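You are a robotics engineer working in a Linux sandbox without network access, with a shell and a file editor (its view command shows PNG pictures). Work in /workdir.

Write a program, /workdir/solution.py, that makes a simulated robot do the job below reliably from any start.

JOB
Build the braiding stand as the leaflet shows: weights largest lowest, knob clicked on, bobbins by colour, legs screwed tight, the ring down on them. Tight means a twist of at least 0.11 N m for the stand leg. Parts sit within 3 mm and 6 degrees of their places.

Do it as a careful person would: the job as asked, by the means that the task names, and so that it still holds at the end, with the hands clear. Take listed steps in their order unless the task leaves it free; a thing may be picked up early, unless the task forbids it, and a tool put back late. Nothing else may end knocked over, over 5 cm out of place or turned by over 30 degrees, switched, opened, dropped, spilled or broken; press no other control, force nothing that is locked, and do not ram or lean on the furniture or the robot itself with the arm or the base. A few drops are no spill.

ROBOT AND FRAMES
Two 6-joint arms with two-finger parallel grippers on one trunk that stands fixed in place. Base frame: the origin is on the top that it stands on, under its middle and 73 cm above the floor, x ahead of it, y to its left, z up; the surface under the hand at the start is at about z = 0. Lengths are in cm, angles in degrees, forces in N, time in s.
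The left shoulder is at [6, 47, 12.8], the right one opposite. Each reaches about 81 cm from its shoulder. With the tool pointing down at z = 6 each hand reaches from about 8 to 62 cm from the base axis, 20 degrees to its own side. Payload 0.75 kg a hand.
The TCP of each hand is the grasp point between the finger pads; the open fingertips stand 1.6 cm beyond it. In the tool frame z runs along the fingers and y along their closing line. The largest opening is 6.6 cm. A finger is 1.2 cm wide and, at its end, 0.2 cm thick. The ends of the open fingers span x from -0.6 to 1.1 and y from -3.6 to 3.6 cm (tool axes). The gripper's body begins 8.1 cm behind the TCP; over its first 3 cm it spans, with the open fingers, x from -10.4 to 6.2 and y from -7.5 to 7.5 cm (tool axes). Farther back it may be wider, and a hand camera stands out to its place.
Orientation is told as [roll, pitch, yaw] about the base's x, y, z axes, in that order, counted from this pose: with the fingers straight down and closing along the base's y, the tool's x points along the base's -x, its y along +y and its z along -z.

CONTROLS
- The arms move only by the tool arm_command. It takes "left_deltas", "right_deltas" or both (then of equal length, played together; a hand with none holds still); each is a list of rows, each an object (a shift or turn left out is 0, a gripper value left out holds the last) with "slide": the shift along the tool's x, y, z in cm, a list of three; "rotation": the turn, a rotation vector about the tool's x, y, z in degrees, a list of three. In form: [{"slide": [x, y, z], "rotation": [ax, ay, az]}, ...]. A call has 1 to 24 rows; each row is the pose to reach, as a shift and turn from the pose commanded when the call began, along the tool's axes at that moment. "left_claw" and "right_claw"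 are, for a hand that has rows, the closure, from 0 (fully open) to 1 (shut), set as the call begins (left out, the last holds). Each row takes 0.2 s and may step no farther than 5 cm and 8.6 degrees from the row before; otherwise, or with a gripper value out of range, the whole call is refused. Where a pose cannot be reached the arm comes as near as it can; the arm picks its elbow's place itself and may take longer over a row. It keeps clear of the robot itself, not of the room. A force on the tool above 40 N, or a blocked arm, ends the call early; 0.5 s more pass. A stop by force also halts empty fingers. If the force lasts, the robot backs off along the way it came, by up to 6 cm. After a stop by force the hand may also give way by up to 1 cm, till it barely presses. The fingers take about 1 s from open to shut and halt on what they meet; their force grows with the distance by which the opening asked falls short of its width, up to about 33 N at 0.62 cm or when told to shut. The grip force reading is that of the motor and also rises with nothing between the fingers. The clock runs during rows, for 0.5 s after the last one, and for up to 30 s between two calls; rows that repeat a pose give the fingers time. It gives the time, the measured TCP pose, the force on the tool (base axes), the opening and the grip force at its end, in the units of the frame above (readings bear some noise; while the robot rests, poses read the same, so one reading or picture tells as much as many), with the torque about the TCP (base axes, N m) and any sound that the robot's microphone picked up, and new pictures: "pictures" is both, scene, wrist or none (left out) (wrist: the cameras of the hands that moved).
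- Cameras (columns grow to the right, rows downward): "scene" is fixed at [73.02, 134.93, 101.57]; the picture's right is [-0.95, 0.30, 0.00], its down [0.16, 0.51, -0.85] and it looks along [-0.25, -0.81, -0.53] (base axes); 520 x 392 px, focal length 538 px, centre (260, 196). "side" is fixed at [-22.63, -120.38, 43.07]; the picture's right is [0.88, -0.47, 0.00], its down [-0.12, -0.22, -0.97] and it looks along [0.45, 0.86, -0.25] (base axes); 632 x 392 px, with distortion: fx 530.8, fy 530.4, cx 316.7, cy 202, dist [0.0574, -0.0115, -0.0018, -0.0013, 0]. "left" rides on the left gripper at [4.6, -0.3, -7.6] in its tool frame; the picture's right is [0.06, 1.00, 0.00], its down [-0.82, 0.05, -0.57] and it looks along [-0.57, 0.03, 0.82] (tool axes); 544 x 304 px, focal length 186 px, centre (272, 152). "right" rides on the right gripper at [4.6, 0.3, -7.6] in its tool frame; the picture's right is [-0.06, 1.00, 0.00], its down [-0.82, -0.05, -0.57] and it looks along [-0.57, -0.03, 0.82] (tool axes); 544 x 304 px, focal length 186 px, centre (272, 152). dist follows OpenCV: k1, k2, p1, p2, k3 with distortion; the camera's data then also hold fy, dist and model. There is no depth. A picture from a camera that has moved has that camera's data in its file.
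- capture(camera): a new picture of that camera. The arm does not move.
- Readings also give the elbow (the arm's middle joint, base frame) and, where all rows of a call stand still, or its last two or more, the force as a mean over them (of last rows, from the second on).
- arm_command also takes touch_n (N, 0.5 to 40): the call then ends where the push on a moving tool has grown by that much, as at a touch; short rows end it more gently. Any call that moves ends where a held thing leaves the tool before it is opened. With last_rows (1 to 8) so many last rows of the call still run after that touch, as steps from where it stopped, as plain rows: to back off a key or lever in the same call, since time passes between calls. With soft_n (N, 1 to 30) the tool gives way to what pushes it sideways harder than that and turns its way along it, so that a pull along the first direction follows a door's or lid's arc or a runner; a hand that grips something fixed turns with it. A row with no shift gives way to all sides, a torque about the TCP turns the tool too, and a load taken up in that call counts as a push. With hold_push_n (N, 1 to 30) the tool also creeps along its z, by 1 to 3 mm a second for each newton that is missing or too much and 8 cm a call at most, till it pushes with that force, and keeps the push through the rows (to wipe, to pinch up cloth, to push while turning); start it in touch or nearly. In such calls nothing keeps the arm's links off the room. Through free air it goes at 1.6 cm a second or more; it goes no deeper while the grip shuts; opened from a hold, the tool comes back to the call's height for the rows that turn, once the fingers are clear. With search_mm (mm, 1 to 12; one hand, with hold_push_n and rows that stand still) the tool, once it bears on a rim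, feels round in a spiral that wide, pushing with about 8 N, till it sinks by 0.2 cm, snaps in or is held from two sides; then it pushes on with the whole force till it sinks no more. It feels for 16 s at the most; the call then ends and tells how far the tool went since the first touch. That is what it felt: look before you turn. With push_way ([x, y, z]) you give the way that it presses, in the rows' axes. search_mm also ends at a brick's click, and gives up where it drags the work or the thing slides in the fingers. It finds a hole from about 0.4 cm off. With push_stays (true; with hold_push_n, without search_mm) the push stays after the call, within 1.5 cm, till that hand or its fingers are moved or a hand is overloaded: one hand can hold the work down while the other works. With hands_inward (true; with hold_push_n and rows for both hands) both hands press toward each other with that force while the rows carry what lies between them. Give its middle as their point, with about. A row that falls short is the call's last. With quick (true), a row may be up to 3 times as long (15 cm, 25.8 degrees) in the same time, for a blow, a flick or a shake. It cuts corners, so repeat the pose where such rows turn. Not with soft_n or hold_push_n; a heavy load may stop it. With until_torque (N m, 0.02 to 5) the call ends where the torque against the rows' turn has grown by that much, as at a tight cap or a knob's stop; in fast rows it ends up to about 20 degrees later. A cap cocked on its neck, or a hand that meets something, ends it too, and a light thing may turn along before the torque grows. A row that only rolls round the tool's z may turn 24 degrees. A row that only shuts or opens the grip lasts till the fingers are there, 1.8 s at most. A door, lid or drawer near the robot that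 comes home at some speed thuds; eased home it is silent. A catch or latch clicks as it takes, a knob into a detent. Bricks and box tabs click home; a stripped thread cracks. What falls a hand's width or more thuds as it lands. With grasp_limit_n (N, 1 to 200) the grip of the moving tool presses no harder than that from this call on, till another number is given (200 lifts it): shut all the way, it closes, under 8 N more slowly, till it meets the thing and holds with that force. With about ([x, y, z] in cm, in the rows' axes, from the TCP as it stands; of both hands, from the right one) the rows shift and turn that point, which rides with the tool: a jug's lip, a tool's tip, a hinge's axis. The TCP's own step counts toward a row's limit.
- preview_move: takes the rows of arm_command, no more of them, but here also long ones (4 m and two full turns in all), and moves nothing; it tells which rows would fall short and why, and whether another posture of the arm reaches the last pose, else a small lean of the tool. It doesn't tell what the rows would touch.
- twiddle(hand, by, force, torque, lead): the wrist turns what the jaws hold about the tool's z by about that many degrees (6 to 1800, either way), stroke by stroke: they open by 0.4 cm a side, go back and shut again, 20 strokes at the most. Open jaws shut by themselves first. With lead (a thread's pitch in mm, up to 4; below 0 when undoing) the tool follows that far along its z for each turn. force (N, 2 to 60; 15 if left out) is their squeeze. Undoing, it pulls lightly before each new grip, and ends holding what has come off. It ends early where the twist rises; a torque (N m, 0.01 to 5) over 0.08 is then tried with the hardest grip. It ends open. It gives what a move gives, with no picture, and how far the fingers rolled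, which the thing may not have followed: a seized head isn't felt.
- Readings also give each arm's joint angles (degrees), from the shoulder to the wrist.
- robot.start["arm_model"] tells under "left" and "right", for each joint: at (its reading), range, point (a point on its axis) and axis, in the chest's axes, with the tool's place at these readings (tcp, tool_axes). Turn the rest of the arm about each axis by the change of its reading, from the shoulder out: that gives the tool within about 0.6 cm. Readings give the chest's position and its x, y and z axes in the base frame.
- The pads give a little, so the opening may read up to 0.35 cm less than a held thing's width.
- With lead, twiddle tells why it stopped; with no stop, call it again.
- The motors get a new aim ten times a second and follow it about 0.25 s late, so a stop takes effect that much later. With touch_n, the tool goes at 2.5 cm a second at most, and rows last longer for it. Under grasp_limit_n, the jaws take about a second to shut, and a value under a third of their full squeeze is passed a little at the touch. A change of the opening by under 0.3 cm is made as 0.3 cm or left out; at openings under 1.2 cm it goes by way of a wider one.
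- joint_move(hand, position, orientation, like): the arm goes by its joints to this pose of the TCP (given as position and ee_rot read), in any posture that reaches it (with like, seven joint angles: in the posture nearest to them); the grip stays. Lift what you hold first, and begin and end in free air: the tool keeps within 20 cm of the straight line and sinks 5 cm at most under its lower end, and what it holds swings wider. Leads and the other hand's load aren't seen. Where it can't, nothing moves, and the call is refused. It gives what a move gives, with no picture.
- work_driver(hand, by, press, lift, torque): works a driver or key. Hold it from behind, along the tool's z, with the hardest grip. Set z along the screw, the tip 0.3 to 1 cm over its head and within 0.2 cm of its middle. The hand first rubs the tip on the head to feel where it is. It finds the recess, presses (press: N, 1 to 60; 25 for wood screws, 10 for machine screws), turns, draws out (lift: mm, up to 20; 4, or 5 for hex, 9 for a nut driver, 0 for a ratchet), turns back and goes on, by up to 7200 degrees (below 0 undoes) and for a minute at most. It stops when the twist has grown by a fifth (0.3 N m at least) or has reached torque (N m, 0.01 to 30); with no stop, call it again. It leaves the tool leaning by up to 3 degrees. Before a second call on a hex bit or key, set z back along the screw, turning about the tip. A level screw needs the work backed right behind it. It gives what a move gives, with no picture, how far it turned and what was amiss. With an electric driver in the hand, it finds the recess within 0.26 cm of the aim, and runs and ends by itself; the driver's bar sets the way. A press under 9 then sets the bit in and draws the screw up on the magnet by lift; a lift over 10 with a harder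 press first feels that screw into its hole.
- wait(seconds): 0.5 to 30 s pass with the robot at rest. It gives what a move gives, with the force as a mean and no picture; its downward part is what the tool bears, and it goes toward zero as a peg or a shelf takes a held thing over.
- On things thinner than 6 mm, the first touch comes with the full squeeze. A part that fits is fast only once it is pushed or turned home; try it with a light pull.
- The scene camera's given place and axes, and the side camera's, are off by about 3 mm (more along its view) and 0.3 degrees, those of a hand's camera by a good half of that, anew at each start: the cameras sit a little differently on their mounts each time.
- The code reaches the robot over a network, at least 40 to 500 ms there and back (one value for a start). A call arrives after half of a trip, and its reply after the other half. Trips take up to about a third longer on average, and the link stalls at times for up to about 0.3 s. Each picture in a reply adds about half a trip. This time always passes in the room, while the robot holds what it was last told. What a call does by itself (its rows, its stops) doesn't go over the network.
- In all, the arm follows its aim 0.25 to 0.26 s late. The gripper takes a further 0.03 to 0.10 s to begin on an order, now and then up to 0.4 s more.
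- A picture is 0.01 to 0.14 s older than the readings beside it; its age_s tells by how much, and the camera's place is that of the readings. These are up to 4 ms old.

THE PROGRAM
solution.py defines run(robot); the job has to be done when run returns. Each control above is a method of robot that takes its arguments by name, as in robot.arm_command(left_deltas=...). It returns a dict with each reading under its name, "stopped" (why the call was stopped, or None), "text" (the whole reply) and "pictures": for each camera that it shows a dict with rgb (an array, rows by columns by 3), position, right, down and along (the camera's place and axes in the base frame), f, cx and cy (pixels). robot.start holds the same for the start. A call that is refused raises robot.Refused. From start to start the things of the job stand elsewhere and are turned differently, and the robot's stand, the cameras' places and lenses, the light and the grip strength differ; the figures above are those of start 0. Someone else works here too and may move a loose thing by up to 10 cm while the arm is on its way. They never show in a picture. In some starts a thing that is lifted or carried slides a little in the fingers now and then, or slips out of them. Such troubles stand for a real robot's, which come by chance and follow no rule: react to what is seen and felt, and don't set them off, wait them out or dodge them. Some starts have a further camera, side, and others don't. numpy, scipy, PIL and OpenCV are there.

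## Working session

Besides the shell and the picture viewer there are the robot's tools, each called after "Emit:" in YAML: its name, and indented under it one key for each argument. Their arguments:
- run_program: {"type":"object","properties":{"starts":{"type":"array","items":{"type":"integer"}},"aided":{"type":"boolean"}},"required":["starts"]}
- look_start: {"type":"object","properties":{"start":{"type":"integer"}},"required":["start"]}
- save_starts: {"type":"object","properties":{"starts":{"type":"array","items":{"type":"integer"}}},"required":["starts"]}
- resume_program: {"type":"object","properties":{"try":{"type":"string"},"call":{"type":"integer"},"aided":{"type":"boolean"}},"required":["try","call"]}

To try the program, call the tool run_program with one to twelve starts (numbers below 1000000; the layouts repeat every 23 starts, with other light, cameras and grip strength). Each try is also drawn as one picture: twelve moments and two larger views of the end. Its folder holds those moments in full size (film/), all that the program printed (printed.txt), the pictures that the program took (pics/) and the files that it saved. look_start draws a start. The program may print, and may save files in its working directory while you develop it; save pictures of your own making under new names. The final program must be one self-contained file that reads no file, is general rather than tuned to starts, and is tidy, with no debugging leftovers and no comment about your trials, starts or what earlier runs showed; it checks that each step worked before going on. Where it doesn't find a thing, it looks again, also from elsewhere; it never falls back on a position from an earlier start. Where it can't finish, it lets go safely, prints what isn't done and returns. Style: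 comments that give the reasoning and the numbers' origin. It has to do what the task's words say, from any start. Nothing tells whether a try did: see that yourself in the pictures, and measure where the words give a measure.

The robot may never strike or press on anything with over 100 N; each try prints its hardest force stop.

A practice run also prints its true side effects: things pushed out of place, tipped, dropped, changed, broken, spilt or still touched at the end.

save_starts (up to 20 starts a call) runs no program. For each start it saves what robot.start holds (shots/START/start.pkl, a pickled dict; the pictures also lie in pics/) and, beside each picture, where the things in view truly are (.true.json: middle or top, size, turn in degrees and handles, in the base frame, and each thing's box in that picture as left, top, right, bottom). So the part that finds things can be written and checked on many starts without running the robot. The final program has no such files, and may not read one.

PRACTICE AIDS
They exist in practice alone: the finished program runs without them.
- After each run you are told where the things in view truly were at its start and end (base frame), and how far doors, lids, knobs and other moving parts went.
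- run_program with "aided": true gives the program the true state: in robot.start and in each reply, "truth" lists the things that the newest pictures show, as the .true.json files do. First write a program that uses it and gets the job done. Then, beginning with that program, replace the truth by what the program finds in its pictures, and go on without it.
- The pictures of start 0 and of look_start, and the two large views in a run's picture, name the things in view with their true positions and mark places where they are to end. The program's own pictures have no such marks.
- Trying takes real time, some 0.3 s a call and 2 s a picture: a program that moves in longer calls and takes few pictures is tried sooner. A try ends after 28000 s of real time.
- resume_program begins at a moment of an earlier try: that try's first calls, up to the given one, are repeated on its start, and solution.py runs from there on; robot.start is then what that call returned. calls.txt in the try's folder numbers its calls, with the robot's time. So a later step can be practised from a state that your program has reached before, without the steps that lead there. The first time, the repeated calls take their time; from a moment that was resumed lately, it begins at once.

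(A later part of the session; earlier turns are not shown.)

```bash
cd /workdir && cat src/e_parts.py src/f_find.py
```

```text
# ---------------------------------------------------------------- the loose parts

class Kind:
    """A sort of part: its looks and the ways to hold it. Its origin is the middle of its underside."""

    def __init__(self, name, radius, height, pieces, grasps, width=None):
        self.name, self.radius, self.height, self.pieces = name, radius, height, pieces
        self.plain = [piece for piece in pieces if not piece.fine]      # what shows from afar
        self.grasps = grasps                    # poses of the tool in the part's frame
        self.width = width or 2 * radius        # between the fingers
        self.opening = min(OPEN, self.width + 1.6)
        levels = np.linspace(0, height, 2 + int(height / 3))
        self.points = lathe([(radius, z) for z in levels], sides=8 + int(3 * radius))

    def middle(self, frame):
        return carry(frame, self.height / 2 * UP)

    def resting(self, place, axes):
        """The frame with these axes in which the part rests on a level top, its middle over a place."""
        rise = self.height / 2 * abs(axes[2, 2]) + self.radius * norm(axes[:2, 2])
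        return pose(place + rise * UP - self.height / 2 * axes[:, 2], axes)

    def settled(self, frame):
        """A fitted frame with its y axis made level, and upright or on its side if it nearly is."""
        tilt = tilt_of(frame)
        if abs(wrap(tilt, 90)) < 7:
            tilt = 90 * round(tilt / 90)
        axes = rot_z(bearing(frame[:, 2 if tilt % 180 else 0])) @ rot_y(tilt)
        return pose(self.middle(frame) - self.height / 2 * axes[:, 2], axes)

    def ends(self, frame):
        """The frames that tell this pose: a lying weight or bobbin may be stood on either end."""
        if self in (KNOB, LEG) or tilt_of(frame) < 70:
            return [frame]
        return [frame, frame @ pose(self.height * UP, rot_y(180) @ rot_z(180))]

    def alike(self, frame, other):
        """Of all frames that tell this pose, the nearest to another."""
        frame = max(self.ends(frame), key=lambda end: end[:, 2] @ other[:, 2])
        twist = bearing(frame[:3, :3].T @ other[:3, 0])
        return frame @ pose(axes=rot_z(twist - wrap(twist, 90) if self is RING else twist))

    def side_grasps(self, tilt):
        """Grasps for a part that has toppled; the tips pass its axis, but stay 0.35 cm above the table.

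        The hand leans so as to turn it up as far as it can. Where there is no room beside a short
        part, a grasp by its ends at least serves to lay it somewhere else.
        """
        depth = max(0, TIP + .35 - self.radius)
        grasps = [grasp(tilt - lean, .55 * self.height, depth)
                  for lean in ((38,) if self is LEG else (13, 20, 28)) if tilt - lean > max(LEANS)]
        if abs(tilt - 90) < 15 and abs(self.height - self.width) < .3:
            grasps.append(pose(self.height / 2 * UP, turn((90, 0, 0))) @ grasp(0, 0, depth))
        return grasps


def by_its_ends(hold):
    return abs(hold[2, 1]) > .7


def grasp(lean, height, depth, aside=0.):
    """The tool's pose that pinches a part at this height, `depth` beyond the TCP."""
    axes = tool_axes(0, lean)
    return pose((0, aside, height) - depth * axes[:, 2], axes)


# Leaning the hand, with the part upright, adds up to 9 cm of reach; leaning it back clears the arm's own foot.
LEANS = (0, 8, 15, 22, 28, -20)


def low_grasps(height, depth, aside=0., leans=LEANS):
    """Grasps near the table; they rise with the lean so that the tips' corners stay 0.25 cm up."""
    return [grasp(lean, height + .006 * abs(lean), depth, aside) for lean in leans]


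def disc(radius, bottom, top, bevel=.06, sides=40):
    return lathe([(radius - bevel, bottom), (radius, bottom + bevel), (radius, top - bevel),
                  (radius - bevel, top)], sides=sides)


def mark(radius, height, colour, least, at=(0, 0), trust=1., fine=False):
    return Piece(lathe([(radius, height)], (*at, 0)), colour, least, trust, 1, fine, 1 if height else -1)


def weight(name, diameter):
    pieces = [Piece(disc(diameter / 2, 0, 1.2), ANY, .1), mark(diameter / 2 - .04, 1.2, ANY, .1, trust=.3),
              mark(.475, 1.2, -BRIGHT, .1)]
    return Kind(name + ' weight', diameter / 2, 1.2, pieces, low_grasps(.8, 1.1))


def bobbin(name, label):
    """Two wooden flanges with thread between them, and a round label of the thread's colour on top."""
    pieces = [Piece(disc(1.7, 2.8, 3.6), ANY, .1),
              Piece(disc(1.56, .9, 2.8, .01), label - .5 * BRIGHT, .1, fine=True),
              Piece(disc(1.7, 0, .7), WOODEN, .05, trust=.3), mark(1.66, 3.6, ANY, .1, trust=.3),
              mark(1.467, 3.6, label, .1, fine=True), mark(.635, 3.6, -label, .1, fine=True),
              mark(.37, 3.6, -BRIGHT, .15)]
    return Kind(name + ' bobbin', 1.7, 3.6, pieces, [grasp(lean, 3., 0) for lean in LEANS])


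WEIGHTS = [weight('largest', 4.8), weight('large', 4.1), weight('small', 3.4), weight('smallest', 2.7)]
KNOB = Kind('knob', 1.1, 2.2, [Piece(lathe([(1.1, 0), (1.1, 1.6), (.95, 2), (.6, 2.2)]), 2 * GREYER - BRIGHT),
                               mark(.42, 0, -BRIGHT, .1)], low_grasps(1.1, .9))
BOBBINS = {colour: bobbin(colour, label) for colour, label in
           dict(yellow=WARMER, red=REDDER, green=-REDDER, blue=-WARMER).items()}

RACK_TOP, LEG_SHOULDER = 1.4, 13.
# The more the hand leans the lower it holds a leg, or else the foot would leave the picture.
LEG = Kind('leg', 1.1, 14.5, [Piece(disc(1.1, 0, LEG_SHOULDER, .03), REDDER),
                              Piece(lathe([(.58, LEG_SHOULDER), (.58, 14.2), (.4, 14.5)]), ANY),
                              Piece(lathe([(1.08, LEG_SHOULDER)]), ANY, trust=.3), mark(.4, 14.5, ANY, .08)],
           [grasp(lean, 11 - lean / 16, 0) for lean in (0, 8, 15, 20, 24)])

# The ring is too wide for the fingers: they take it by its wall, one of them in the bore.
RING_RIM, RING_BORE = 8.05, 2.5
RING_HOLES = [2, 3, 4, 5]       # among its pieces
RING = Kind('ring', RING_RIM, 1.6,
            [Piece(disc(RING_RIM, 0, 1.6, sides=96), WOODEN, .04, layer=-1), mark(RING_BORE, 1.6, ANY, .06)]
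            + [mark(.65, 1.6, -BRIGHT, .1, at, 2.) for at in STUDS],
            [tool for side in (-1, 1) for tool in low_grasps(.9, 1., side * (RING_RIM + RING_BORE) / 2, LEANS[:4])],
            RING_RIM - RING_BORE)

KIT = WEIGHTS + [KNOB] + [kind for kind in BOBBINS.values() for _ in range(2)] + [LEG] * 4 + [RING]     # in order

# ---------------------------------------------------------------- finding things from afar

LABEL = lathe([(1.05, 0)], sides=16)     # around a part's hole; there lie both label and brass


def ramp(values, low, high):
    return np.clip((values - low) / (high - low), 0, 1)


def blurred(values, sigma):
    return cv2.GaussianBlur(values.astype(np.float32), (0, 0), sigma)


def clearance(places, cylinders):
    """The distance from each place to the nearest of the cylinders (x, y, radius, ...)."""
    return (cdist(places[:, :2], cylinders[:, :2]) - cylinders[:, 2]).min(1, initial=np.inf)


def peaks(score, least, apart):
    """Indices of the local maxima above a bound, the highest first."""
    top = cv2.dilate(score.astype(np.float32), np.ones((2 * apart + 1,) * 2, np.uint8))
    found = np.argwhere((score.astype(np.float32) >= top) & (score > least))
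    return sorted(map(tuple, found), key=lambda at: -score[at])


def match_wood(views, height, shape, yaws, avoid=None):
    """Place and yaw at which a flat wooden shape best explains the views, and the share explained.

    shape(x, y) is 1 on the wood and negative where bare table has to show around it.
    """
    places = grid(height)
    votes, count = np.zeros(places.shape[:2]), np.zeros(places.shape[:2])
    for view in views:
        tints, seen = view.tints(places)
        votes += seen * (2 * ramp(tints @ WOODEN, .03, .13) - 1)
        count += seen
    wood = (votes / np.maximum(count, 1)).astype(np.float32)
    if avoid is not None:
        wood[norm(places[..., :2] - avoid[:2], axis=2) < BOARD] = -1
    patch, best = grid(0, (-20, 20.1), (-20, 20.1)), (-np.inf,)
    for yaw in yaws:
        x, y, _ = np.moveaxis(patch @ rot_z(yaw), 2, 0)
        template = shape(x, y).astype(np.float32)
        score = cv2.filter2D(wood, -1, template, borderType=cv2.BORDER_CONSTANT) / abs(template).sum()
        at = np.unravel_index(score.argmax(), score.shape)
        best = max(best, (score[at], *places[at][:2], yaw))
    return np.array(best[1:]), best[0]


def board_shape(x, y):
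    out = np.maximum(abs(x), abs(y)) - BOARD
    return (out < 0) - 1. * ((out > 0) & (out < 2.5))


def ring_shape(x, y):
    r = np.hypot(x, y)
    return ((r > RING_BORE) & (r < RING.radius)) - 2. * (r < RING_BORE) - 1. * ((r > RING.radius) & (r < 10))


def find_ring(views, base):
    """The ring's pose on the table, or None."""
    place, score = match_wood(views, RING.height, ring_shape, [0], base[:3, 3])
    if score < .35:
        return None
    found = []
    for view in views:
        for yaw in range(0, 90, 15):
            fit = view.fit_placed(RING.pieces, pose((*place[:2], 0), rot_z(yaw)),
                                  spread_of((.7, .7, .2), (.2, .2, 8)), (6, 4, 3, 2))
            found.append((fit.count * fit.share(RING_HOLES), fit.frame))
    worth, frame = max(found, key=lambda item: item[0])
    return frame if worth > 20 else None


def find_legs(views):
    """Places of upright legs: columns that look red-brown from foot to top in every view."""
    votes = count = 0
    for view in views:
        for height in (4, 7, 10, 13):
            tints, seen = view.tints(grid(height))
            votes, count = votes + seen * ramp(tints @ REDDER, .25, .45), count + seen
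    score = blurred(votes / (count + .5), 1.2)
    return [(grid(0)[at], score[at]) for at in peaks(score, .6, 6)]


def stands_free(view, kind, place):
    """The share of bare table on a line 0.6 cm outside the part's outline."""
    back = inverse(view.camera) @ pose(place)
    points, _ = view.outline(back, lathe([(kind.radius + .6, 0), (kind.radius + .6, kind.height)]), 2)
    pixels = view.pixels(carry(back, points))
    columns, rows = pixels[view.shows(pixels)].round().astype(int).T
    return view.bare[rows, columns].sum() / (len(rows) + 1)


def kinds_by_colour(view, points):
    """The kinds of weight or bobbin that the colour at these points allows."""
    tints = view.tints(points[None])[0][0]
    red, warm = tints @ REDDER, tints @ WARMER
    reddish = red > np.maximum(.3, .65 * warm)
    glare = (tints @ BRIGHT > .15) | (tints[:, 0] + view.table[0] > np.log(235))
    brassy = (warm > .25) | glare & (red > .02)
    for kinds, agree in (([BOBBINS['blue']], warm < -.15), ([BOBBINS['green']], (red < -.04) & (warm > -.05)),
                         ([BOBBINS['red']], reddish), (WEIGHTS + [BOBBINS['yellow']], brassy)):
        if agree.mean() > .8:
            return kinds
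    return []


def suspects(view):
    """(kind, place) pairs worth a fit: a small part has a hole in a coloured ring, or is dark."""
    step, level = .2, 2.4
    eye = view.camera[:3, 3]
    places = grid(level, step=step)
    tints, seen = view.tints(places)
    seen = (blurred(seen, .5 / step) > .97) & (norm(places - eye, axis=2) < 52)
    radius = norm(grid(0, (-1.4, 1.5), (-1.4, 1.5), step), axis=2)
    ring, core = (radius > .8) & (radius < 1.3), radius < .45
    contrast = cv2.filter2D(tints, -1, ring / ring.sum() - core / core.sum())
    holes = (peaks(np.hypot(contrast @ REDDER, contrast @ WARMER) * seen, .06, 2)
             + peaks(contrast @ BRIGHT * seen, .12, 2))
    plastic = tints @ KNOB.pieces[0].colour
    blobs = blurred(plastic, .8 / step) - blurred(plastic, 2 / step)
    found = [(at, kind, kind.height) for at in set(holes) for kind in kinds_by_colour(view, LABEL + places[at])]
    found += [(at, KNOB, KNOB.height / 2) for at in peaks(blobs * seen, .08, 6) if abs(tints[at] @ WARMER) < .2]
    for at, kind, height in found:
        place = (eye + (places[at] - eye) * (height - eye[2]) / (level - eye[2])) * [1, 1, 0]
        if stands_free(view, kind, place) > .5:
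            yield kind, place


def fit_standing(view, place, pieces, step):
    """The best of nine fits of an upright part that start `step` apart around a place."""
    spread = spread_of((.7, .7, .15), (.2, .2, .01))
    return max((view.fit_placed(pieces, pose(place), spread, (view.span(step, place), 2, 2), aside)
                for aside in box((0, -step, step), (0, -step, step), (0,))), key=Fit.share)


def worth_of(kind, fit):
    """From afar a bobbin's rings blur into each other, and even a true one shares only 0.7."""
    return min(.9, fit.share() + .2) if kind in BOBBINS.values() else fit.share()


def sightings(view):
    """(worth, kind, place) of what may be small parts in a view from afar; they may overlap."""
    for kind, place in suspects(view):
        fit = (fit_standing(view, place, kind.plain, .4) if kind is KNOB
               else view.fit_placed(kind.plain, pose(place), spread_of((.3, .3, .15), (.2, .2, .01)), (2, 2)))
        if worth_of(kind, fit) > .55:
            yield worth_of(kind, fit) * stands_free(view, kind, place), kind, fit.frame[:3, 3]


def find_parts(views):
    """Merges the views' sightings; a part is the surer the more of the views in reach show it."""
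    groups = []
    for worth, kind, place in sorted((s for view in views for s in sightings(view)), key=lambda s: -s[0]):
        group = next((g for g in groups if g[0] is kind and norm((g[1] - place)[:2]) < .8), None)
        if group:
            group[2].append(worth)
        else:
            groups.append((kind, place, [worth]))
    found = []
    for kind, place, worths in groups:
        chances = sum(view.has_in_sight(place + kind.height * UP, kind.radius + .3) for view in views)
        found.append((np.mean(worths[:2]) * min(1, len(worths) / (chances + .5)) ** .25, kind, place))
    return sorted(found, key=lambda item: -item[0])


def find_clutter(views, known):
    """Upright cylinders (x, y, radius, top) for the leaflet and the wall, and for all small strangers.

    A spot is free where a third of the near views see bare table on it.
    """
    places, seen, bare = grid(0, step=1.), 0, 0
    for view in views:
        tints, in_view = view.tints(places)
        in_view &= norm(places - view.camera[:3, 3], axis=2) < 52
        glare = (tints + view.table).max(2) > np.log(240)       # sunlit table loses its green
        green = (blurred(tints @ GREYER, .6) < .03) & (abs(tints @ WARMER) < .15)
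        seen, bare = seen + in_view, bare + (in_view & (green | glare))
    table, x, places = bare > seen / 3, places[..., 0], places[..., :2]
    solid = (seen > 0) & ~table & (clearance(places.reshape(-1, 2), known) > 2).reshape(x.shape)
    solid = cv2.morphologyEx(np.uint8(solid), cv2.MORPH_OPEN, np.ones((2, 2), np.uint8))
    _, labels, stats, _ = cv2.connectedComponentsWithStats(cv2.dilate(solid, np.ones((3, 3), np.uint8)))
    # The leaflet hides all behind it, but leans back: it rises by less than 1.6 cm for each cm.
    large = (solid > 0) & (stats[labels, cv2.CC_STAT_AREA] > 250)
    behind = np.cumsum(np.maximum.accumulate(large, axis=0), axis=0)
    sparse = np.indices(x.shape).sum(0) % 2 == 0
    leaflet = np.dstack([places, np.ones(x.shape), np.minimum(1.6 * behind, 30)])[sparse & (behind > 0)]
    # The wall rises where the table ends, and its sill stands out by 5 cm.
    wall = [(np.percentile(x[table], 99.9) + 4.5, y, 10, 60) for y in range(-70, 60, 4)]
    strangers = [(*at, 1, 11) for at in places[sparse & (solid > 0) & (behind == 0)]]
    return np.vstack([leaflet, wall]), np.reshape(strangers, (-1, 4))


# ---------------------------------------------------------------- finding what has fallen

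def support(base, places):
    """The height of the table or the board under these places."""
    return BOARD_TOP * (abs(carry(inverse(base), places))[..., :2].max(-1) < BOARD)


def strays(views, base, known):
    """Places, clear of the known cylinders, where something small looks like neither table nor board."""
    places, votes, count = grid(1.4, step=.3), 0, 0
    places[..., 2] += support(base, places)
    scales = np.c_[REDDER / .15, WARMER / .25, BRIGHT / .6]     # how much shade and grain change each
    for view in views:
        tints, seen = view.tints(places)
        seen &= norm(places - view.camera[:3, 3], axis=2) < 45
        board = tints[seen & (places[..., 2] > BOARD_TOP)]
        odd = norm(tints @ scales, axis=2)
        if len(board) > 200:
            odd = np.minimum(odd, norm((tints - np.median(board, axis=0)) @ scales, axis=2))
        votes, count = votes + seen * ramp(odd, .6, 1.2), count + seen
    odd, found = votes / (count + .3), []
    odd[odd > 0] *= clearance(places[odd > 0], known) > .4
    for at in peaks(blurred(odd, 1.7) - blurred(odd, 12), .27, 3):
        if all(norm(places[at] - place) > 1.2 for place in found):
            found.append(places[at])
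    return found


def fit_through(views, pieces, frame, spread):
    """Fits a model in one view after the other, each going on from what the earlier ones showed."""
    fits = []
    for view in views:
        fits.append(view.fit_placed(pieces, frame, spread, (view.span(.45, frame[:3, 3]), 3, 2, 2)))
        # Even when calibrated, two views disagree by about 0.15 cm.
        frame, spread = fits[-1].frame, fits[-1].spread + spread_of((.15, .15, .03), .1)
    return Fit(frame, spread, np.concatenate([fit.which for fit in fits]), np.concatenate([fit.good for fit in fits]))


def has_its_colour(view, kind, frame):
    """Whether the end or the side that faces the camera has this kind's colour."""
    if kind in (KNOB, LEG, RING):
        return True
    eye = carry(inverse(frame), view.camera[:3, 3])
    side = lathe([(kind.radius - .1, kind.height * level) for level in (.4, .5, .6)])
    side = side[side[:, :2] @ eye[:2] > .7 * kind.radius * norm(eye[:2])]
    return kind in kinds_by_colour(view, carry(frame, LABEL + kind.height * UP if eye[2] > .6 * norm(eye) else side))


def fit_fallen(views, kind, place, base, propped, hints=()):
    """The best fit of a part that lies in any way on the table or the board at a place, or None.

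    It rests on an end or on its side, unless something is near on which it may be `propped`.
    """
    place = np.r_[place[:2], support(base, place)]
    views = sorted((view for view in views if view.has_in_sight(place + UP, .5)),
                   key=lambda view: norm(view.camera[:3, 3] - place))[:3]
    if not views:
        return None
    frames, starts = list(hints), []
    for tilt in np.arange(0, 181 if kind is KNOB else 91, 22.5 if propped else 90):
        count = 1 + int(max(17, 5 * kind.height) * heading(tilt)[1])    # so that its ends step by 0.6 cm
        frames += [kind.resting(place, rot_z(360 * k / count) @ rot_y(tilt)) for k in range(count)]
    for frame in frames:
        score, frame = views[0].sweep(frame, kind.pieces, max(1.8, .4 * kind.height))
        if has_its_colour(views[0], kind, frame):
            starts.append((score, frame))
    starts = [frame for _, frame in sorted(starts, key=lambda start: -start[0])]
    resting = [kind.resting((*kind.middle(frame)[:2], place[2]), frame[:3, :3])
               for frame in starts if abs(wrap(tilt_of(frame), 90)) < 1]
    views = views[:1] + views[::-1]
    fits = [(1, fit_through(views, kind.pieces, frame, spread_of((.5, .5, .12), (1.5, 1.5, 10))))
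            for frame in resting[:7]]
    for frame in starts[:7] if propped else []:
        fit = fit_through(views, kind.pieces, frame, spread_of((.5, .5, 1), 12))
        points = carry(fit.frame, kind.points)
        if np.percentile(points[:, 2] - support(base, points), 8) > -.3:
            fits.append((.92, fit))     # with more freedom it has to fit better
    return max(fits, key=lambda item: item[0] * item[1].merit())[1] if fits else None
```

```bash
cd /workdir && cat src/g_plan.py src/h_bench.py
```

```text
# ---------------------------------------------------------------- keeping clear and in reach

# Obstacles are upright cylinders (x, y, radius, top). These are the robot's own post and the arms' feet,
# with the room that it keeps around them according to preview_move.
ROBOT = [(-1, 0, 6.5, 11), (-6, 0, 5, 99)] + [(5.8, y, r, top) for y in (-47, 47) for r, top in ((11, 8.8), (6.5, 18))]
FINGERTIPS = np.array([0, 0, TIP])
YAWS = np.arange(0, 360, 15)
BLOCKED = 22        # the cost at which the hand would begin to press on an obstacle; see `crowding`


def hand_points(width):
    """Points on the hand's outside in the tool's frame, from its data sheet and its own pictures."""
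    finger = []
    for z in np.linspace(TIP, -7, 9):
        root = min(1, (TIP - z) / 5.9)
        finger.append(box(np.array([-1, 0, 1]) * (.6 + 2.2 * root), width / 2 + np.array([0, .2 + 2.4 * root]), (z,)))
    finger = np.vstack(finger)
    rail = box((-2.2, 2.2), np.linspace(-7.5, 7.5, 11), (-7.5,))
    camera = box((4.2, 6.2), (-1, 1), (-7.6,))
    housing = box((-11, -9, -7, -5), (-2.3, 0, 2.3), (-8.3, -12.5))
    return np.vstack([finger, finger * [1, -1, 1], rail, camera, housing, lathe([(3.5, -13), (3.5, -20)], sides=8)])


def crowding(tool, points, obstacles):
    """A cost that begins 2 cm from an obstacle and grows steeply under 0.5 cm."""
    at = carry(tool, points)
    near = obstacles[(norm(obstacles[:, :2] - tool[:2, 3], axis=1) < obstacles[:, 2] + 20)
                     & (obstacles[:, 3] > at[:, 2].min() - 2)]
    gaps = np.maximum(cdist(at[:, :2], near[:, :2]) - near[:, 2], at[:, 2:] - near[:, 3]).min(0)
    return .5 * (np.maximum(2 - np.sort(gaps)[:3], 0) ** 2).sum() + 30 * max(.5 - gaps.min(initial=1), 0)


def strain(arm, tool):
    """A cost for postures that work badly: a stretched elbow or a straight wrist magnify all errors."""
    if arm.margin(tool) < 2:
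        return np.inf
    q = arm.readings_for(tool)
    return (max(0, 55 - q[2]) / 12) ** 2 + (max(0, 30 - q[4]) / 10) ** 2 + (q[5] / 170) ** 2


def stance_costs(arm, kind, hold, frames, rise, obstacles):
    """For each frame, the cost of holding a part there and of hovering over it."""
    points, costs = hand_points(kind.opening), []
    for frame in frames:
        tool = frame @ hold
        cost = max(strain(arm, raised(tool, rise)), strain(arm, tool))
        if cost == np.inf or carry(tool, points[points[:, 2] < -5])[:, 2].min() < .8:   # its body on the table
            costs.append(np.inf)
        else:       # best is an upright hand, with both fingertips at one height and the camera low
            costs.append(cost + crowding(tool, points, obstacles)
                         + ((180 - tilt_of(tool)) / 20) ** 2 + (tool[2, 1] / .14) ** 2 + 5 * max(0, tool[2, 0]))
    return np.array(costs)


def set_downs(kind, hold, target):
    """For each of YAWS, the frame in which a part so held is let go at an upright target.

    The hand can lean by 52 degrees before its camera nears the table. A part that was taken from its
    side is then still tipped by up to 25; it rights itself from up to 41.
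    """
    tip = TOOL_DOWN @ hold[:3, :3].T if by_its_ends(hold) else turn(max(0, 180 - tilt_of(hold) - 52) * hold[:3, 1])
    return [kind.resting(target[:3, 3], target[:3, :3] @ rot_z(yaw) @ tip) for yaw in YAWS]


class Move:
    """A way to carry a part: the arm, the tool's pose in the part's frame, and that frame at both ends."""

    def __init__(self, cost=np.inf, arm=None, hold=None, source=None, target=None):
        self.cost, self.arm, self.hold, self.source, self.target = cost, arm, hold, source, target


def best_move(arms, kind, frame, target, rise, obstacles):
    """The cheapest Move between two frames; `rise` is how far over the target the part must hover."""
    best = Move()
    # Round parts may be turned at will; the ring's holes only line up at each quarter turn.
    allowed = (YAWS[:, None] - YAWS) % 90 == 0 if kind is RING else True
    for arm, source in product(arms, kind.ends(frame)):
        sources = [source @ pose(axes=rot_z(yaw)) for yaw in YAWS]
        # With the hand on its side no picture would guide it onto a peg, but the table will do.
        for hold in kind.grasps + (kind.side_grasps(tilt_of(source)) if target[2, 3] == 0 else []):
            # A part that is taken by its ends still has to be stood up by a further move.
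            taking = stance_costs(arm, kind, hold, sources, 3, obstacles) + 14 * by_its_ends(hold)
            if taking.min() >= best.cost:
                continue
            targets = set_downs(kind, hold, target)
            costs = np.where(allowed, taking[:, None] + stance_costs(arm, kind, hold, targets, rise, obstacles), np.inf)
            i, k = np.unravel_index(costs.argmin(), costs.shape)
            if costs[i, k] < best.cost:
                spin = pose(axes=rot_z(YAWS[i]))
                best = Move(costs[i, k], arm, spin @ hold, source, targets[k] @ spin.T)
    return best


def within_reach(arm, tool, pivot):
    """Tilts a pose toward the shoulder, about a point of the tool, till the arm can reach it."""
    foot = carry(tool, pivot)
    tilt = pose(foot, turn(-1.5 * np.cross(UP, heading(bearing(foot - arm.shoulder))))) @ pose(-foot)
    for _ in range(35):
        q = arm.readings_for(tool)
        if q[2] > 27 and q[4] < 118:
            break
        tool = tilt @ tool
    return tool


def plumb_line(arm, tool, heights):
    """Joint readings that hold the tool at these heights over a pose, as upright as reach allows."""
    pivot = arm.held[:3, 3] if arm.load else FINGERTIPS
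    return [arm.readings_for(within_reach(arm, raised(tool, height), pivot)) for height in heights]


def find_route(arm, goal, obstacles, lift):
    """Joint readings that lead up by at least `lift`, across and down to a goal, clear of obstacles."""
    points = hand_points(arm.width)
    if arm.load:
        points = np.vstack([points, carry(arm.held, arm.load.points)])

    def cost(q):
        return crowding(arm.tool(q), points, obstacles) + 100 * ((q < arm.LOW - 3) | (q > arm.HIGH + 3)).any()

    def column(tool):
        stops = plumb_line(arm, tool, heights)
        return stops, np.cumsum([cost(q) for q in stops]) + .1 * heights

    heights = np.arange(0, 25, 2.)
    (up, up_costs), (down, down_costs) = column(arm.tool()), column(goal)
    pairs = [(i, k) for i in (0, 1, 2, 3, 5, 7, 9, 12) for k in (0, 1, 2, 3, 5, 7, 9, 12) if heights[i] >= lift]
    least, route = np.inf, None
    for i, k in sorted(pairs, key=lambda pair: up_costs[pair[0]] + down_costs[pair[1]]):
        a, b = up[i], down[k]
        # Straight across in joint space, or with the waist turning first or last.
        for detour, bends in ((0, [a, b]), (1, [a, np.r_[b[0], a[1:]], b]), (1, [a, np.r_[a[0], b[1:]], b])):
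            total = up_costs[i] + down_costs[k] + detour
            for first, second in zip(bends, bends[1:]):
                step = difference(arm.chain(second)[0], arm.chain(first)[0])
                count = 3 + int(norm(step[:3]) / 1.5 + abs(second - first)[5] / 10)
                for q in np.linspace(first, second, count)[1:-1]:
                    total += cost(q) if total < least else 0
            if total < least:
                least, route = total, up[1:i + 1] + bends[1:-1] + down[k::-1]
    log('  route %.1f' % least, len(route))  #D
    return route


def gaze(arm, target, distance, yaw):
    """A pose that shows a place in the middle of the strip which the fingers leave free."""
    for lean in range(0, 50, 5):
        axes = tool_axes(yaw, lean)
        tool = pose(target - distance * axes @ rot_y(-9) @ UP - axes @ arm.lens()[:3, 3], axes)
        if arm.margin(tool) > 5:
            return tool
    return None


# ---------------------------------------------------------------- what lies where

SURE = .66      # from afar, true parts are mostly worth more than this and false ones less


class Part:
    """A loose part that is thought to lie at a frame; `worth` is how sure that is."""

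    def __init__(self, kind, frame, worth, views=()):
        self.kind, self.frame, self.worth = kind, frame, worth
        self.views = views      # that showed it fallen; a single one leaves its tilt and height in doubt
        heights = carry(frame, kind.points)[:, 2]
        self.place, self.top = np.r_[kind.middle(frame)[:2], heights.min()], heights.max()
        self.stands = tilt_of(frame) < 8 and (self.place[2] < .8 or kind is LEG)    # as it was laid out
        slant, half = norm(frame[:2, 2]), max(0, kind.height / 2 - kind.radius)
        self.cylinders = np.array([(*(self.place + along * frame[:3, 2])[:2], kind.radius * (1 + slant / 4), self.top)
                                   for along in np.linspace(-half, half, 1 + int(2 * half * slant))])

    def overlaps(self, other):
        """Whether both cannot be true; what has fallen may well lie on or against something."""
        radii = self.kind.radius, other.kind.radius
        return norm((self.place - other.place)[:2]) < (sum(radii) - .3 if self.stands and other.stands else max(radii))

    def repeats(self, other):
        return self.kind is other.kind and self.overlaps(other)


class Bench:
    """The robot's picture of the table, and the moves that keep it up to date."""

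    def __init__(self, robot):
        self.left, self.right = self.arms = Arm(robot, 'left'), Arm(robot, 'right')
        self.calibration = Calibration(self.arms)
        self.loose = []             # Parts; the less sure ones may overlap others
        self.refuted = []           # Parts that a close look or a grip did not bear out
        self.leads = {}             # for each kind, where one of them has last gone astray
        self.effort = 0             # how often the table was searched for the part that is next
        self.seated = []            # (kind, place in the base's frame)
        self.rack = []              # obstacles that stay when the legs have left it
        self.room = self.strangers = np.zeros((0, 4))
        self.margin = 0             # added around the room and the robot after a hand was stopped
        self.ceiling = 17           # the hands stay above this till the table has been surveyed
        self.parked, self.working = set(), self.left

    @property
    def base(self):
        return self.calibration.base

    @property
    def missing(self):
        return KIT[len(self.seated):]

    def refute(self, part):
        self.refuted.append(part)
        self.leads[part.kind] = part.place

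    def refutations(self, part):
        return sum(other.kind is part.kind and norm(other.place - part.place) < 1 for other in self.refuted)

    def credit(self, part):
        """How sure a part is; less so if its spot looks more like something else, or has misled before."""
        rival = any(other.worth > part.worth and other.overlaps(part) for other in self.loose)
        return min(part.worth, .8) - .12 * rival - .15 * self.refutations(part)

    def sure_parts(self, kind):
        """The loose parts of a kind that can be counted on; no more than the kit has left."""
        parts = [part for part in self.loose if part.kind is kind and self.credit(part) > SURE]
        return sorted(parts, key=lambda part: -part.worth)[:self.missing.count(kind)]

    def on_base(self, cylinders):
        return np.array([(*carry(self.base, (x, y, 0))[:2], radius, top) for x, y, radius, top in cylinders])

    def stand(self):
        """Cylinders for all that rises from the board."""
        return self.on_base([(0, 0, .4, ROD_TOP)] + [(*at, .25, PIN_TOP) for at in PINS]
                            + [(*at, .4, STUD_TOP) for at in STUDS]
                            + [(*seat[:2], kind.radius, seat[2] + kind.height) for kind, seat in self.seated])

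    def obstacles(self, without=None):
        """All that a hand must keep clear of, but for the part that it is after."""
        solid = [without] if without else []
        for part in sorted(self.loose, key=lambda part: -part.worth):
            if part.worth > .55 and not any(part.overlaps(other) for other in solid):
                solid.append(part)
        loose = [part.cylinders for part in solid]
        strangers = self.strangers[clearance(self.strangers, np.vstack(loose + [ROBOT])) > 2]
        # The board counts as 0.3 cm lower than it is, since the fingertips have to work just over it.
        rim = [rot_z(90 * k)[:2, :2] @ (BOARD - 1, along) for k in range(4) for along in np.arange(-10.5, 10, 1.5)]
        board = self.on_base([(*at, 1, BOARD_TOP - .3) for at in rim] + [(0, 0, BOARD, BOARD_TOP - .3)])
        unseen = [(0, 0, 999, self.ceiling)] if self.ceiling else []
        return np.vstack([np.vstack([ROBOT, self.room]) + (0, 0, self.margin, 0), board, self.stand(), strangers,
                          *loose[bool(without):], *self.rack, *unseen])

    def travel(self, arm, goal, lift=0):
        """Moves a hand to a pose; the other arm makes room first."""
        self.park(self.left if arm is self.right else self.right)
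        self.parked.discard(arm)
        self.working = arm
        arm.renew_aim()
        arm.tour(find_route(arm, goal, self.obstacles(), lift))

    def park(self, arm):
        """Puts a hand high in front of its own shoulder."""
        if arm not in self.parked:
            self.working = arm
            arm.renew_aim()
            arm.tour(find_route(arm, pose(arm.shoulder + (28, 0, 16), tool_axes(0)), self.obstacles(), 2))
            self.parked.add(arm)

    def views_of(self, arm, aims, distance):
        """Pictures of the table around each (x, y, yaw) that the arm can look at."""
        views = []
        for x, y, yaw in aims:
            tool = gaze(arm, np.array([x, y, 0.]), distance, yaw)
            if tool is not None and crowding(tool, hand_points(OPEN), self.obstacles()) < BLOCKED / 2:
                self.travel(arm, tool)
                if not arm.load:
                    arm.grip(OPEN)
                views.append(arm.look())
        return views

    def find_base(self, arm, doubt, known=True):
        """Finds the board from high up, looking first where it was last seen or in the table's middle."""
        x, y = self.base[:2, 3] if known else (30, 4)
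        yaw = bearing(np.array([x, y, 0]) - arm.shoulder)
        for shift in ((0, 0), (-8, 0), (0, 12), (0, -12), (10, 0), (0, 26), (0, -26)):
            for view in self.views_of(arm, [(x + shift[0], y + shift[1], yaw)], 44):
                place, score = match_wood([view], BOARD_TOP, board_shape, range(0, 90, 3))
                log('board', place, '%.2f' % score)  #D
                if score < (.35 if known else .6):
                    continue
                if known:       # the board looks alike at each quarter turn
                    place[2] = self.calibration.state[32] + wrap(place[2] - self.calibration.state[32], 90)
                    self.calibration.loosen(doubt)
                else:
                    self.calibration.set_base(place, doubt)
                start = inverse(view.camera) @ pose((*place[:2], 0), rot_z(place[2]))
                if self.calibration.observe(view, base_pieces(self.seated), start=start):
                    return view
        raise Failure('the base was not found')

    def calibrate(self, arm):
        """Looks at the base from the postures in which the arm will work on it."""
        centre = self.base[:3, 3]
        yaw = bearing(centre - arm.shoulder)
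        views = []
        for back, height, lean, twist in ((8, 22, 0, 0), (4, 15, 0, 0), (5, 14, 0, 65), (5, 14, 0, -65), (8, 12, 30, 0)):
            tool = pose(centre - back * heading(yaw) + height * UP, tool_axes(yaw + twist, lean))
            for _ in range(30):
                if arm.margin(tool) < 5:
                    tool[:3, 3] -= heading(yaw)
                elif crowding(tool, hand_points(OPEN), self.obstacles()) > 0:
                    tool[2, 3] += 1
            self.travel(arm, tool)
            views.append(arm.look())
            self.calibration.observe(views[-1], base_pieces())
        return views

    def find_triangle(self, views):
        """Turns the base's frame so that the red triangle, 10.5 cm from the rod, lies on its -y side."""
        redness = []
        for quarter in range(4):
            patch = carry(self.base @ pose(axes=rot_z(90 * quarter)), grid(BOARD_TOP, (-2, 2.1), (-10.9, -9.8), .2))
            steps = []
            for view in views:
                colours, seen = view.colours(patch)
                if seen.all():
                    red = (colours @ REDDER).mean(1)
                    steps.append(red[8:13].mean() - max(red[:4].mean(), red[-4:].mean()))
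            redness.append(np.median(steps) if steps else 0)
        log('triangle', np.array(redness))  #D
        if max(redness) < .1:
            raise Failure('the triangle on the base was not found')
        self.calibration.state[32] += 90 * np.argmax(redness)

    def on_table(self, place):
        """False for the base, and for the leaflet with its pictures of the parts."""
        return abs(carry(inverse(self.base), place)).max() > BOARD and clearance(place[None], self.room)[0] > 0

    def note(self, part):
        """Enters a part that was seen beyond doubt in place of all that it overlaps."""
        self.loose = [other for other in self.loose if not other.overlaps(part)] + [part]

    def note_small_parts(self, views):
        """Tells anew which weights, knobs and bobbins stand on what the views show of the table."""
        def outdated(part):     # it takes the sight of bare table to strike off a part that was sure
            middle = part.kind.middle(part.frame)
            return any(new.worth > SURE and new.repeats(part) for new in fresh) or any(
                view.has_in_sight(middle, part.kind.radius) and (self.credit(part) < SURE or view.is_bare(middle))
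                for view in views)

        fresh = [Part(kind, pose(place), worth) for worth, kind, place in find_parts(views)]
        self.loose = [part for part in self.loose if part.kind in (LEG, RING) or not outdated(part)]
        for part in fresh:
            if part.worth > .4 and self.on_table(part.place) and not any(map(part.repeats, self.loose)):
                self.loose.append(part)

    def note_fallen(self, views, kind):
        """Looks among the things that are not accounted for for a part that may lie in any way."""
        sure = [part for other in set(self.missing) for part in self.sure_parts(other)]
        placed = [(part.kind, part.frame) for part in sure] + [(k, self.base @ pose(seat)) for k, seat in self.seated]
        for view, (other, frame) in product(views, placed):
            view.hide(other, frame, 2)
        known = np.vstack([ROBOT, self.stand(), self.room, self.strangers, *self.rack]
                          + [part.cylinders for part in sure])
        found = []
        for place in strays(views, self.base, known)[:10]:
            fit = self.fit_loose(views, kind, place)
            if fit and worth_of(kind, fit) > .55:
                part = Part(kind, kind.settled(fit.frame), worth_of(kind, fit), views)
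                log('  stray', part.place, '%.2f %d %.0f' % (fit.share(), fit.count, tilt_of(fit.frame)))  #D
                if not any(map(part.overlaps, sure)):
                    found.append((self.credit(part) + .3 * fit.share(), part))
        if found:
            self.note(max(found, key=lambda item: item[0])[1])

    def fit_loose(self, views, kind, place, hints=()):
        """Fits a part that may have fallen; it can only be propped up beside something else."""
        others = [part.cylinders for part in self.loose if part.worth > SURE and norm((part.place - place)[:2]) > 1.5]
        from_rim = abs(abs(carry(inverse(self.base), place))[:2].max() - BOARD)
        room = min(from_rim, clearance(place[None], np.vstack([self.stand(), self.room, *self.rack, *others]))[0])
        return fit_fallen(views, kind, place, self.base, room < max(kind.radius, kind.height / 2) + 1, hints)

    def note_large_parts(self, views):
        self.loose = [part for part in self.loose if part.kind not in (LEG, RING)]
        for place, worth in find_legs(views):
            if self.on_table(place):
                self.loose.append(Part(LEG, pose(place + RACK_TOP * UP), worth))
                self.rack += [(*place[:2], 2.8, RACK_TOP), (*place[:2], .4, RACK_TOP + 2.5)]
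        ring = find_ring(views, self.base)
        if ring is not None:
            self.loose.append(Part(RING, pose(ring[:3, 3], rot_z(bearing(ring[:, 0]))), 1))

    def survey_left(self, distance=42):
        return self.views_of(self.left, [(42, 28, 0), (28, 28, 0), (14, 28, 0), (20, 28, -45), (22, 36, -90),
                                         (22, 22, -90)], distance)

    def survey_right(self, distance=35):
        """Two sweeps at right angles; the strips are 0.4 of the distance wide and overlap."""
        step = distance / 3.5
        return self.views_of(self.right, [(33, y, 90) for y in np.arange(4, -50, -step)]
                             + [(x, -26, 0) for x in np.arange(58, 2, -step)], distance)

    def explore(self):
        """Calibrates both arms on the base and finds everything on the table."""
        base_views = [self.find_base(self.left, 5, known=False)]
        left_views = self.survey_left()
        self.note_large_parts(left_views)
        self.ceiling = 5        # with the legs known, only low parts are left to find
        base_views += self.calibrate(self.left)
        base_views += [self.find_base(self.right, .05)] + self.calibrate(self.right)
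        self.find_triangle(base_views + left_views)
        self.ceiling = 17
        views = self.survey_right()
        self.rack = []
        self.note_large_parts(left_views)       # once more, with the finished calibration
        self.note_small_parts(views + left_views)
        self.ceiling = None
        known = np.vstack([self.obstacles(), (*self.base[:2, 3], BOARD, 0)])
        self.room, self.strangers = find_clutter(views + left_views, known)
        self.loose = [part for part in self.loose if self.on_table(part.place)]
        # What resembles a part of which enough were found is something else, also when one goes astray.
        for kind in set(KIT):
            sure = self.sure_parts(kind)
            if len(sure) == KIT.count(kind):
                self.refuted += [part for part in self.loose if part.kind is kind and not any(map(part.repeats, sure))]
        show_world(self)  #D

    def views_around(self, place):
        """Four views from different sides of the table within some 15 cm of a place."""
        arm = min(self.arms, key=lambda arm: norm(place - arm.shoulder))
        yaw = bearing(place - arm.shoulder)
        return self.views_of(arm, [(*(place + along * heading(yaw))[:2], yaw + twist)
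                                   for along, twist in ((-7, 0), (0, 60), (0, -60), (7, 0))], 30)

    def search_for(self, kind, near, effort):
        """Looks for a part again: around where it was, then on the board, then all over the table."""
        large = kind in (LEG, RING)
        views = self.views_around(near) if near is not None else []
        if effort > 0 or near is None:
            views += self.views_around(self.base[:3, 3])
        if effort > 1 or large:
            wide = self.survey_left(42 - 2 * effort)
            self.note_large_parts(wide)
            views += wide
        if effort > large:
            views += self.survey_right(35 if effort < 3 else 26)
        self.note_small_parts(views)
        if kind is not RING and len(self.sure_parts(kind)) < self.missing.count(kind):
            self.note_fallen(views, kind)
        show_world(self)  #D
```

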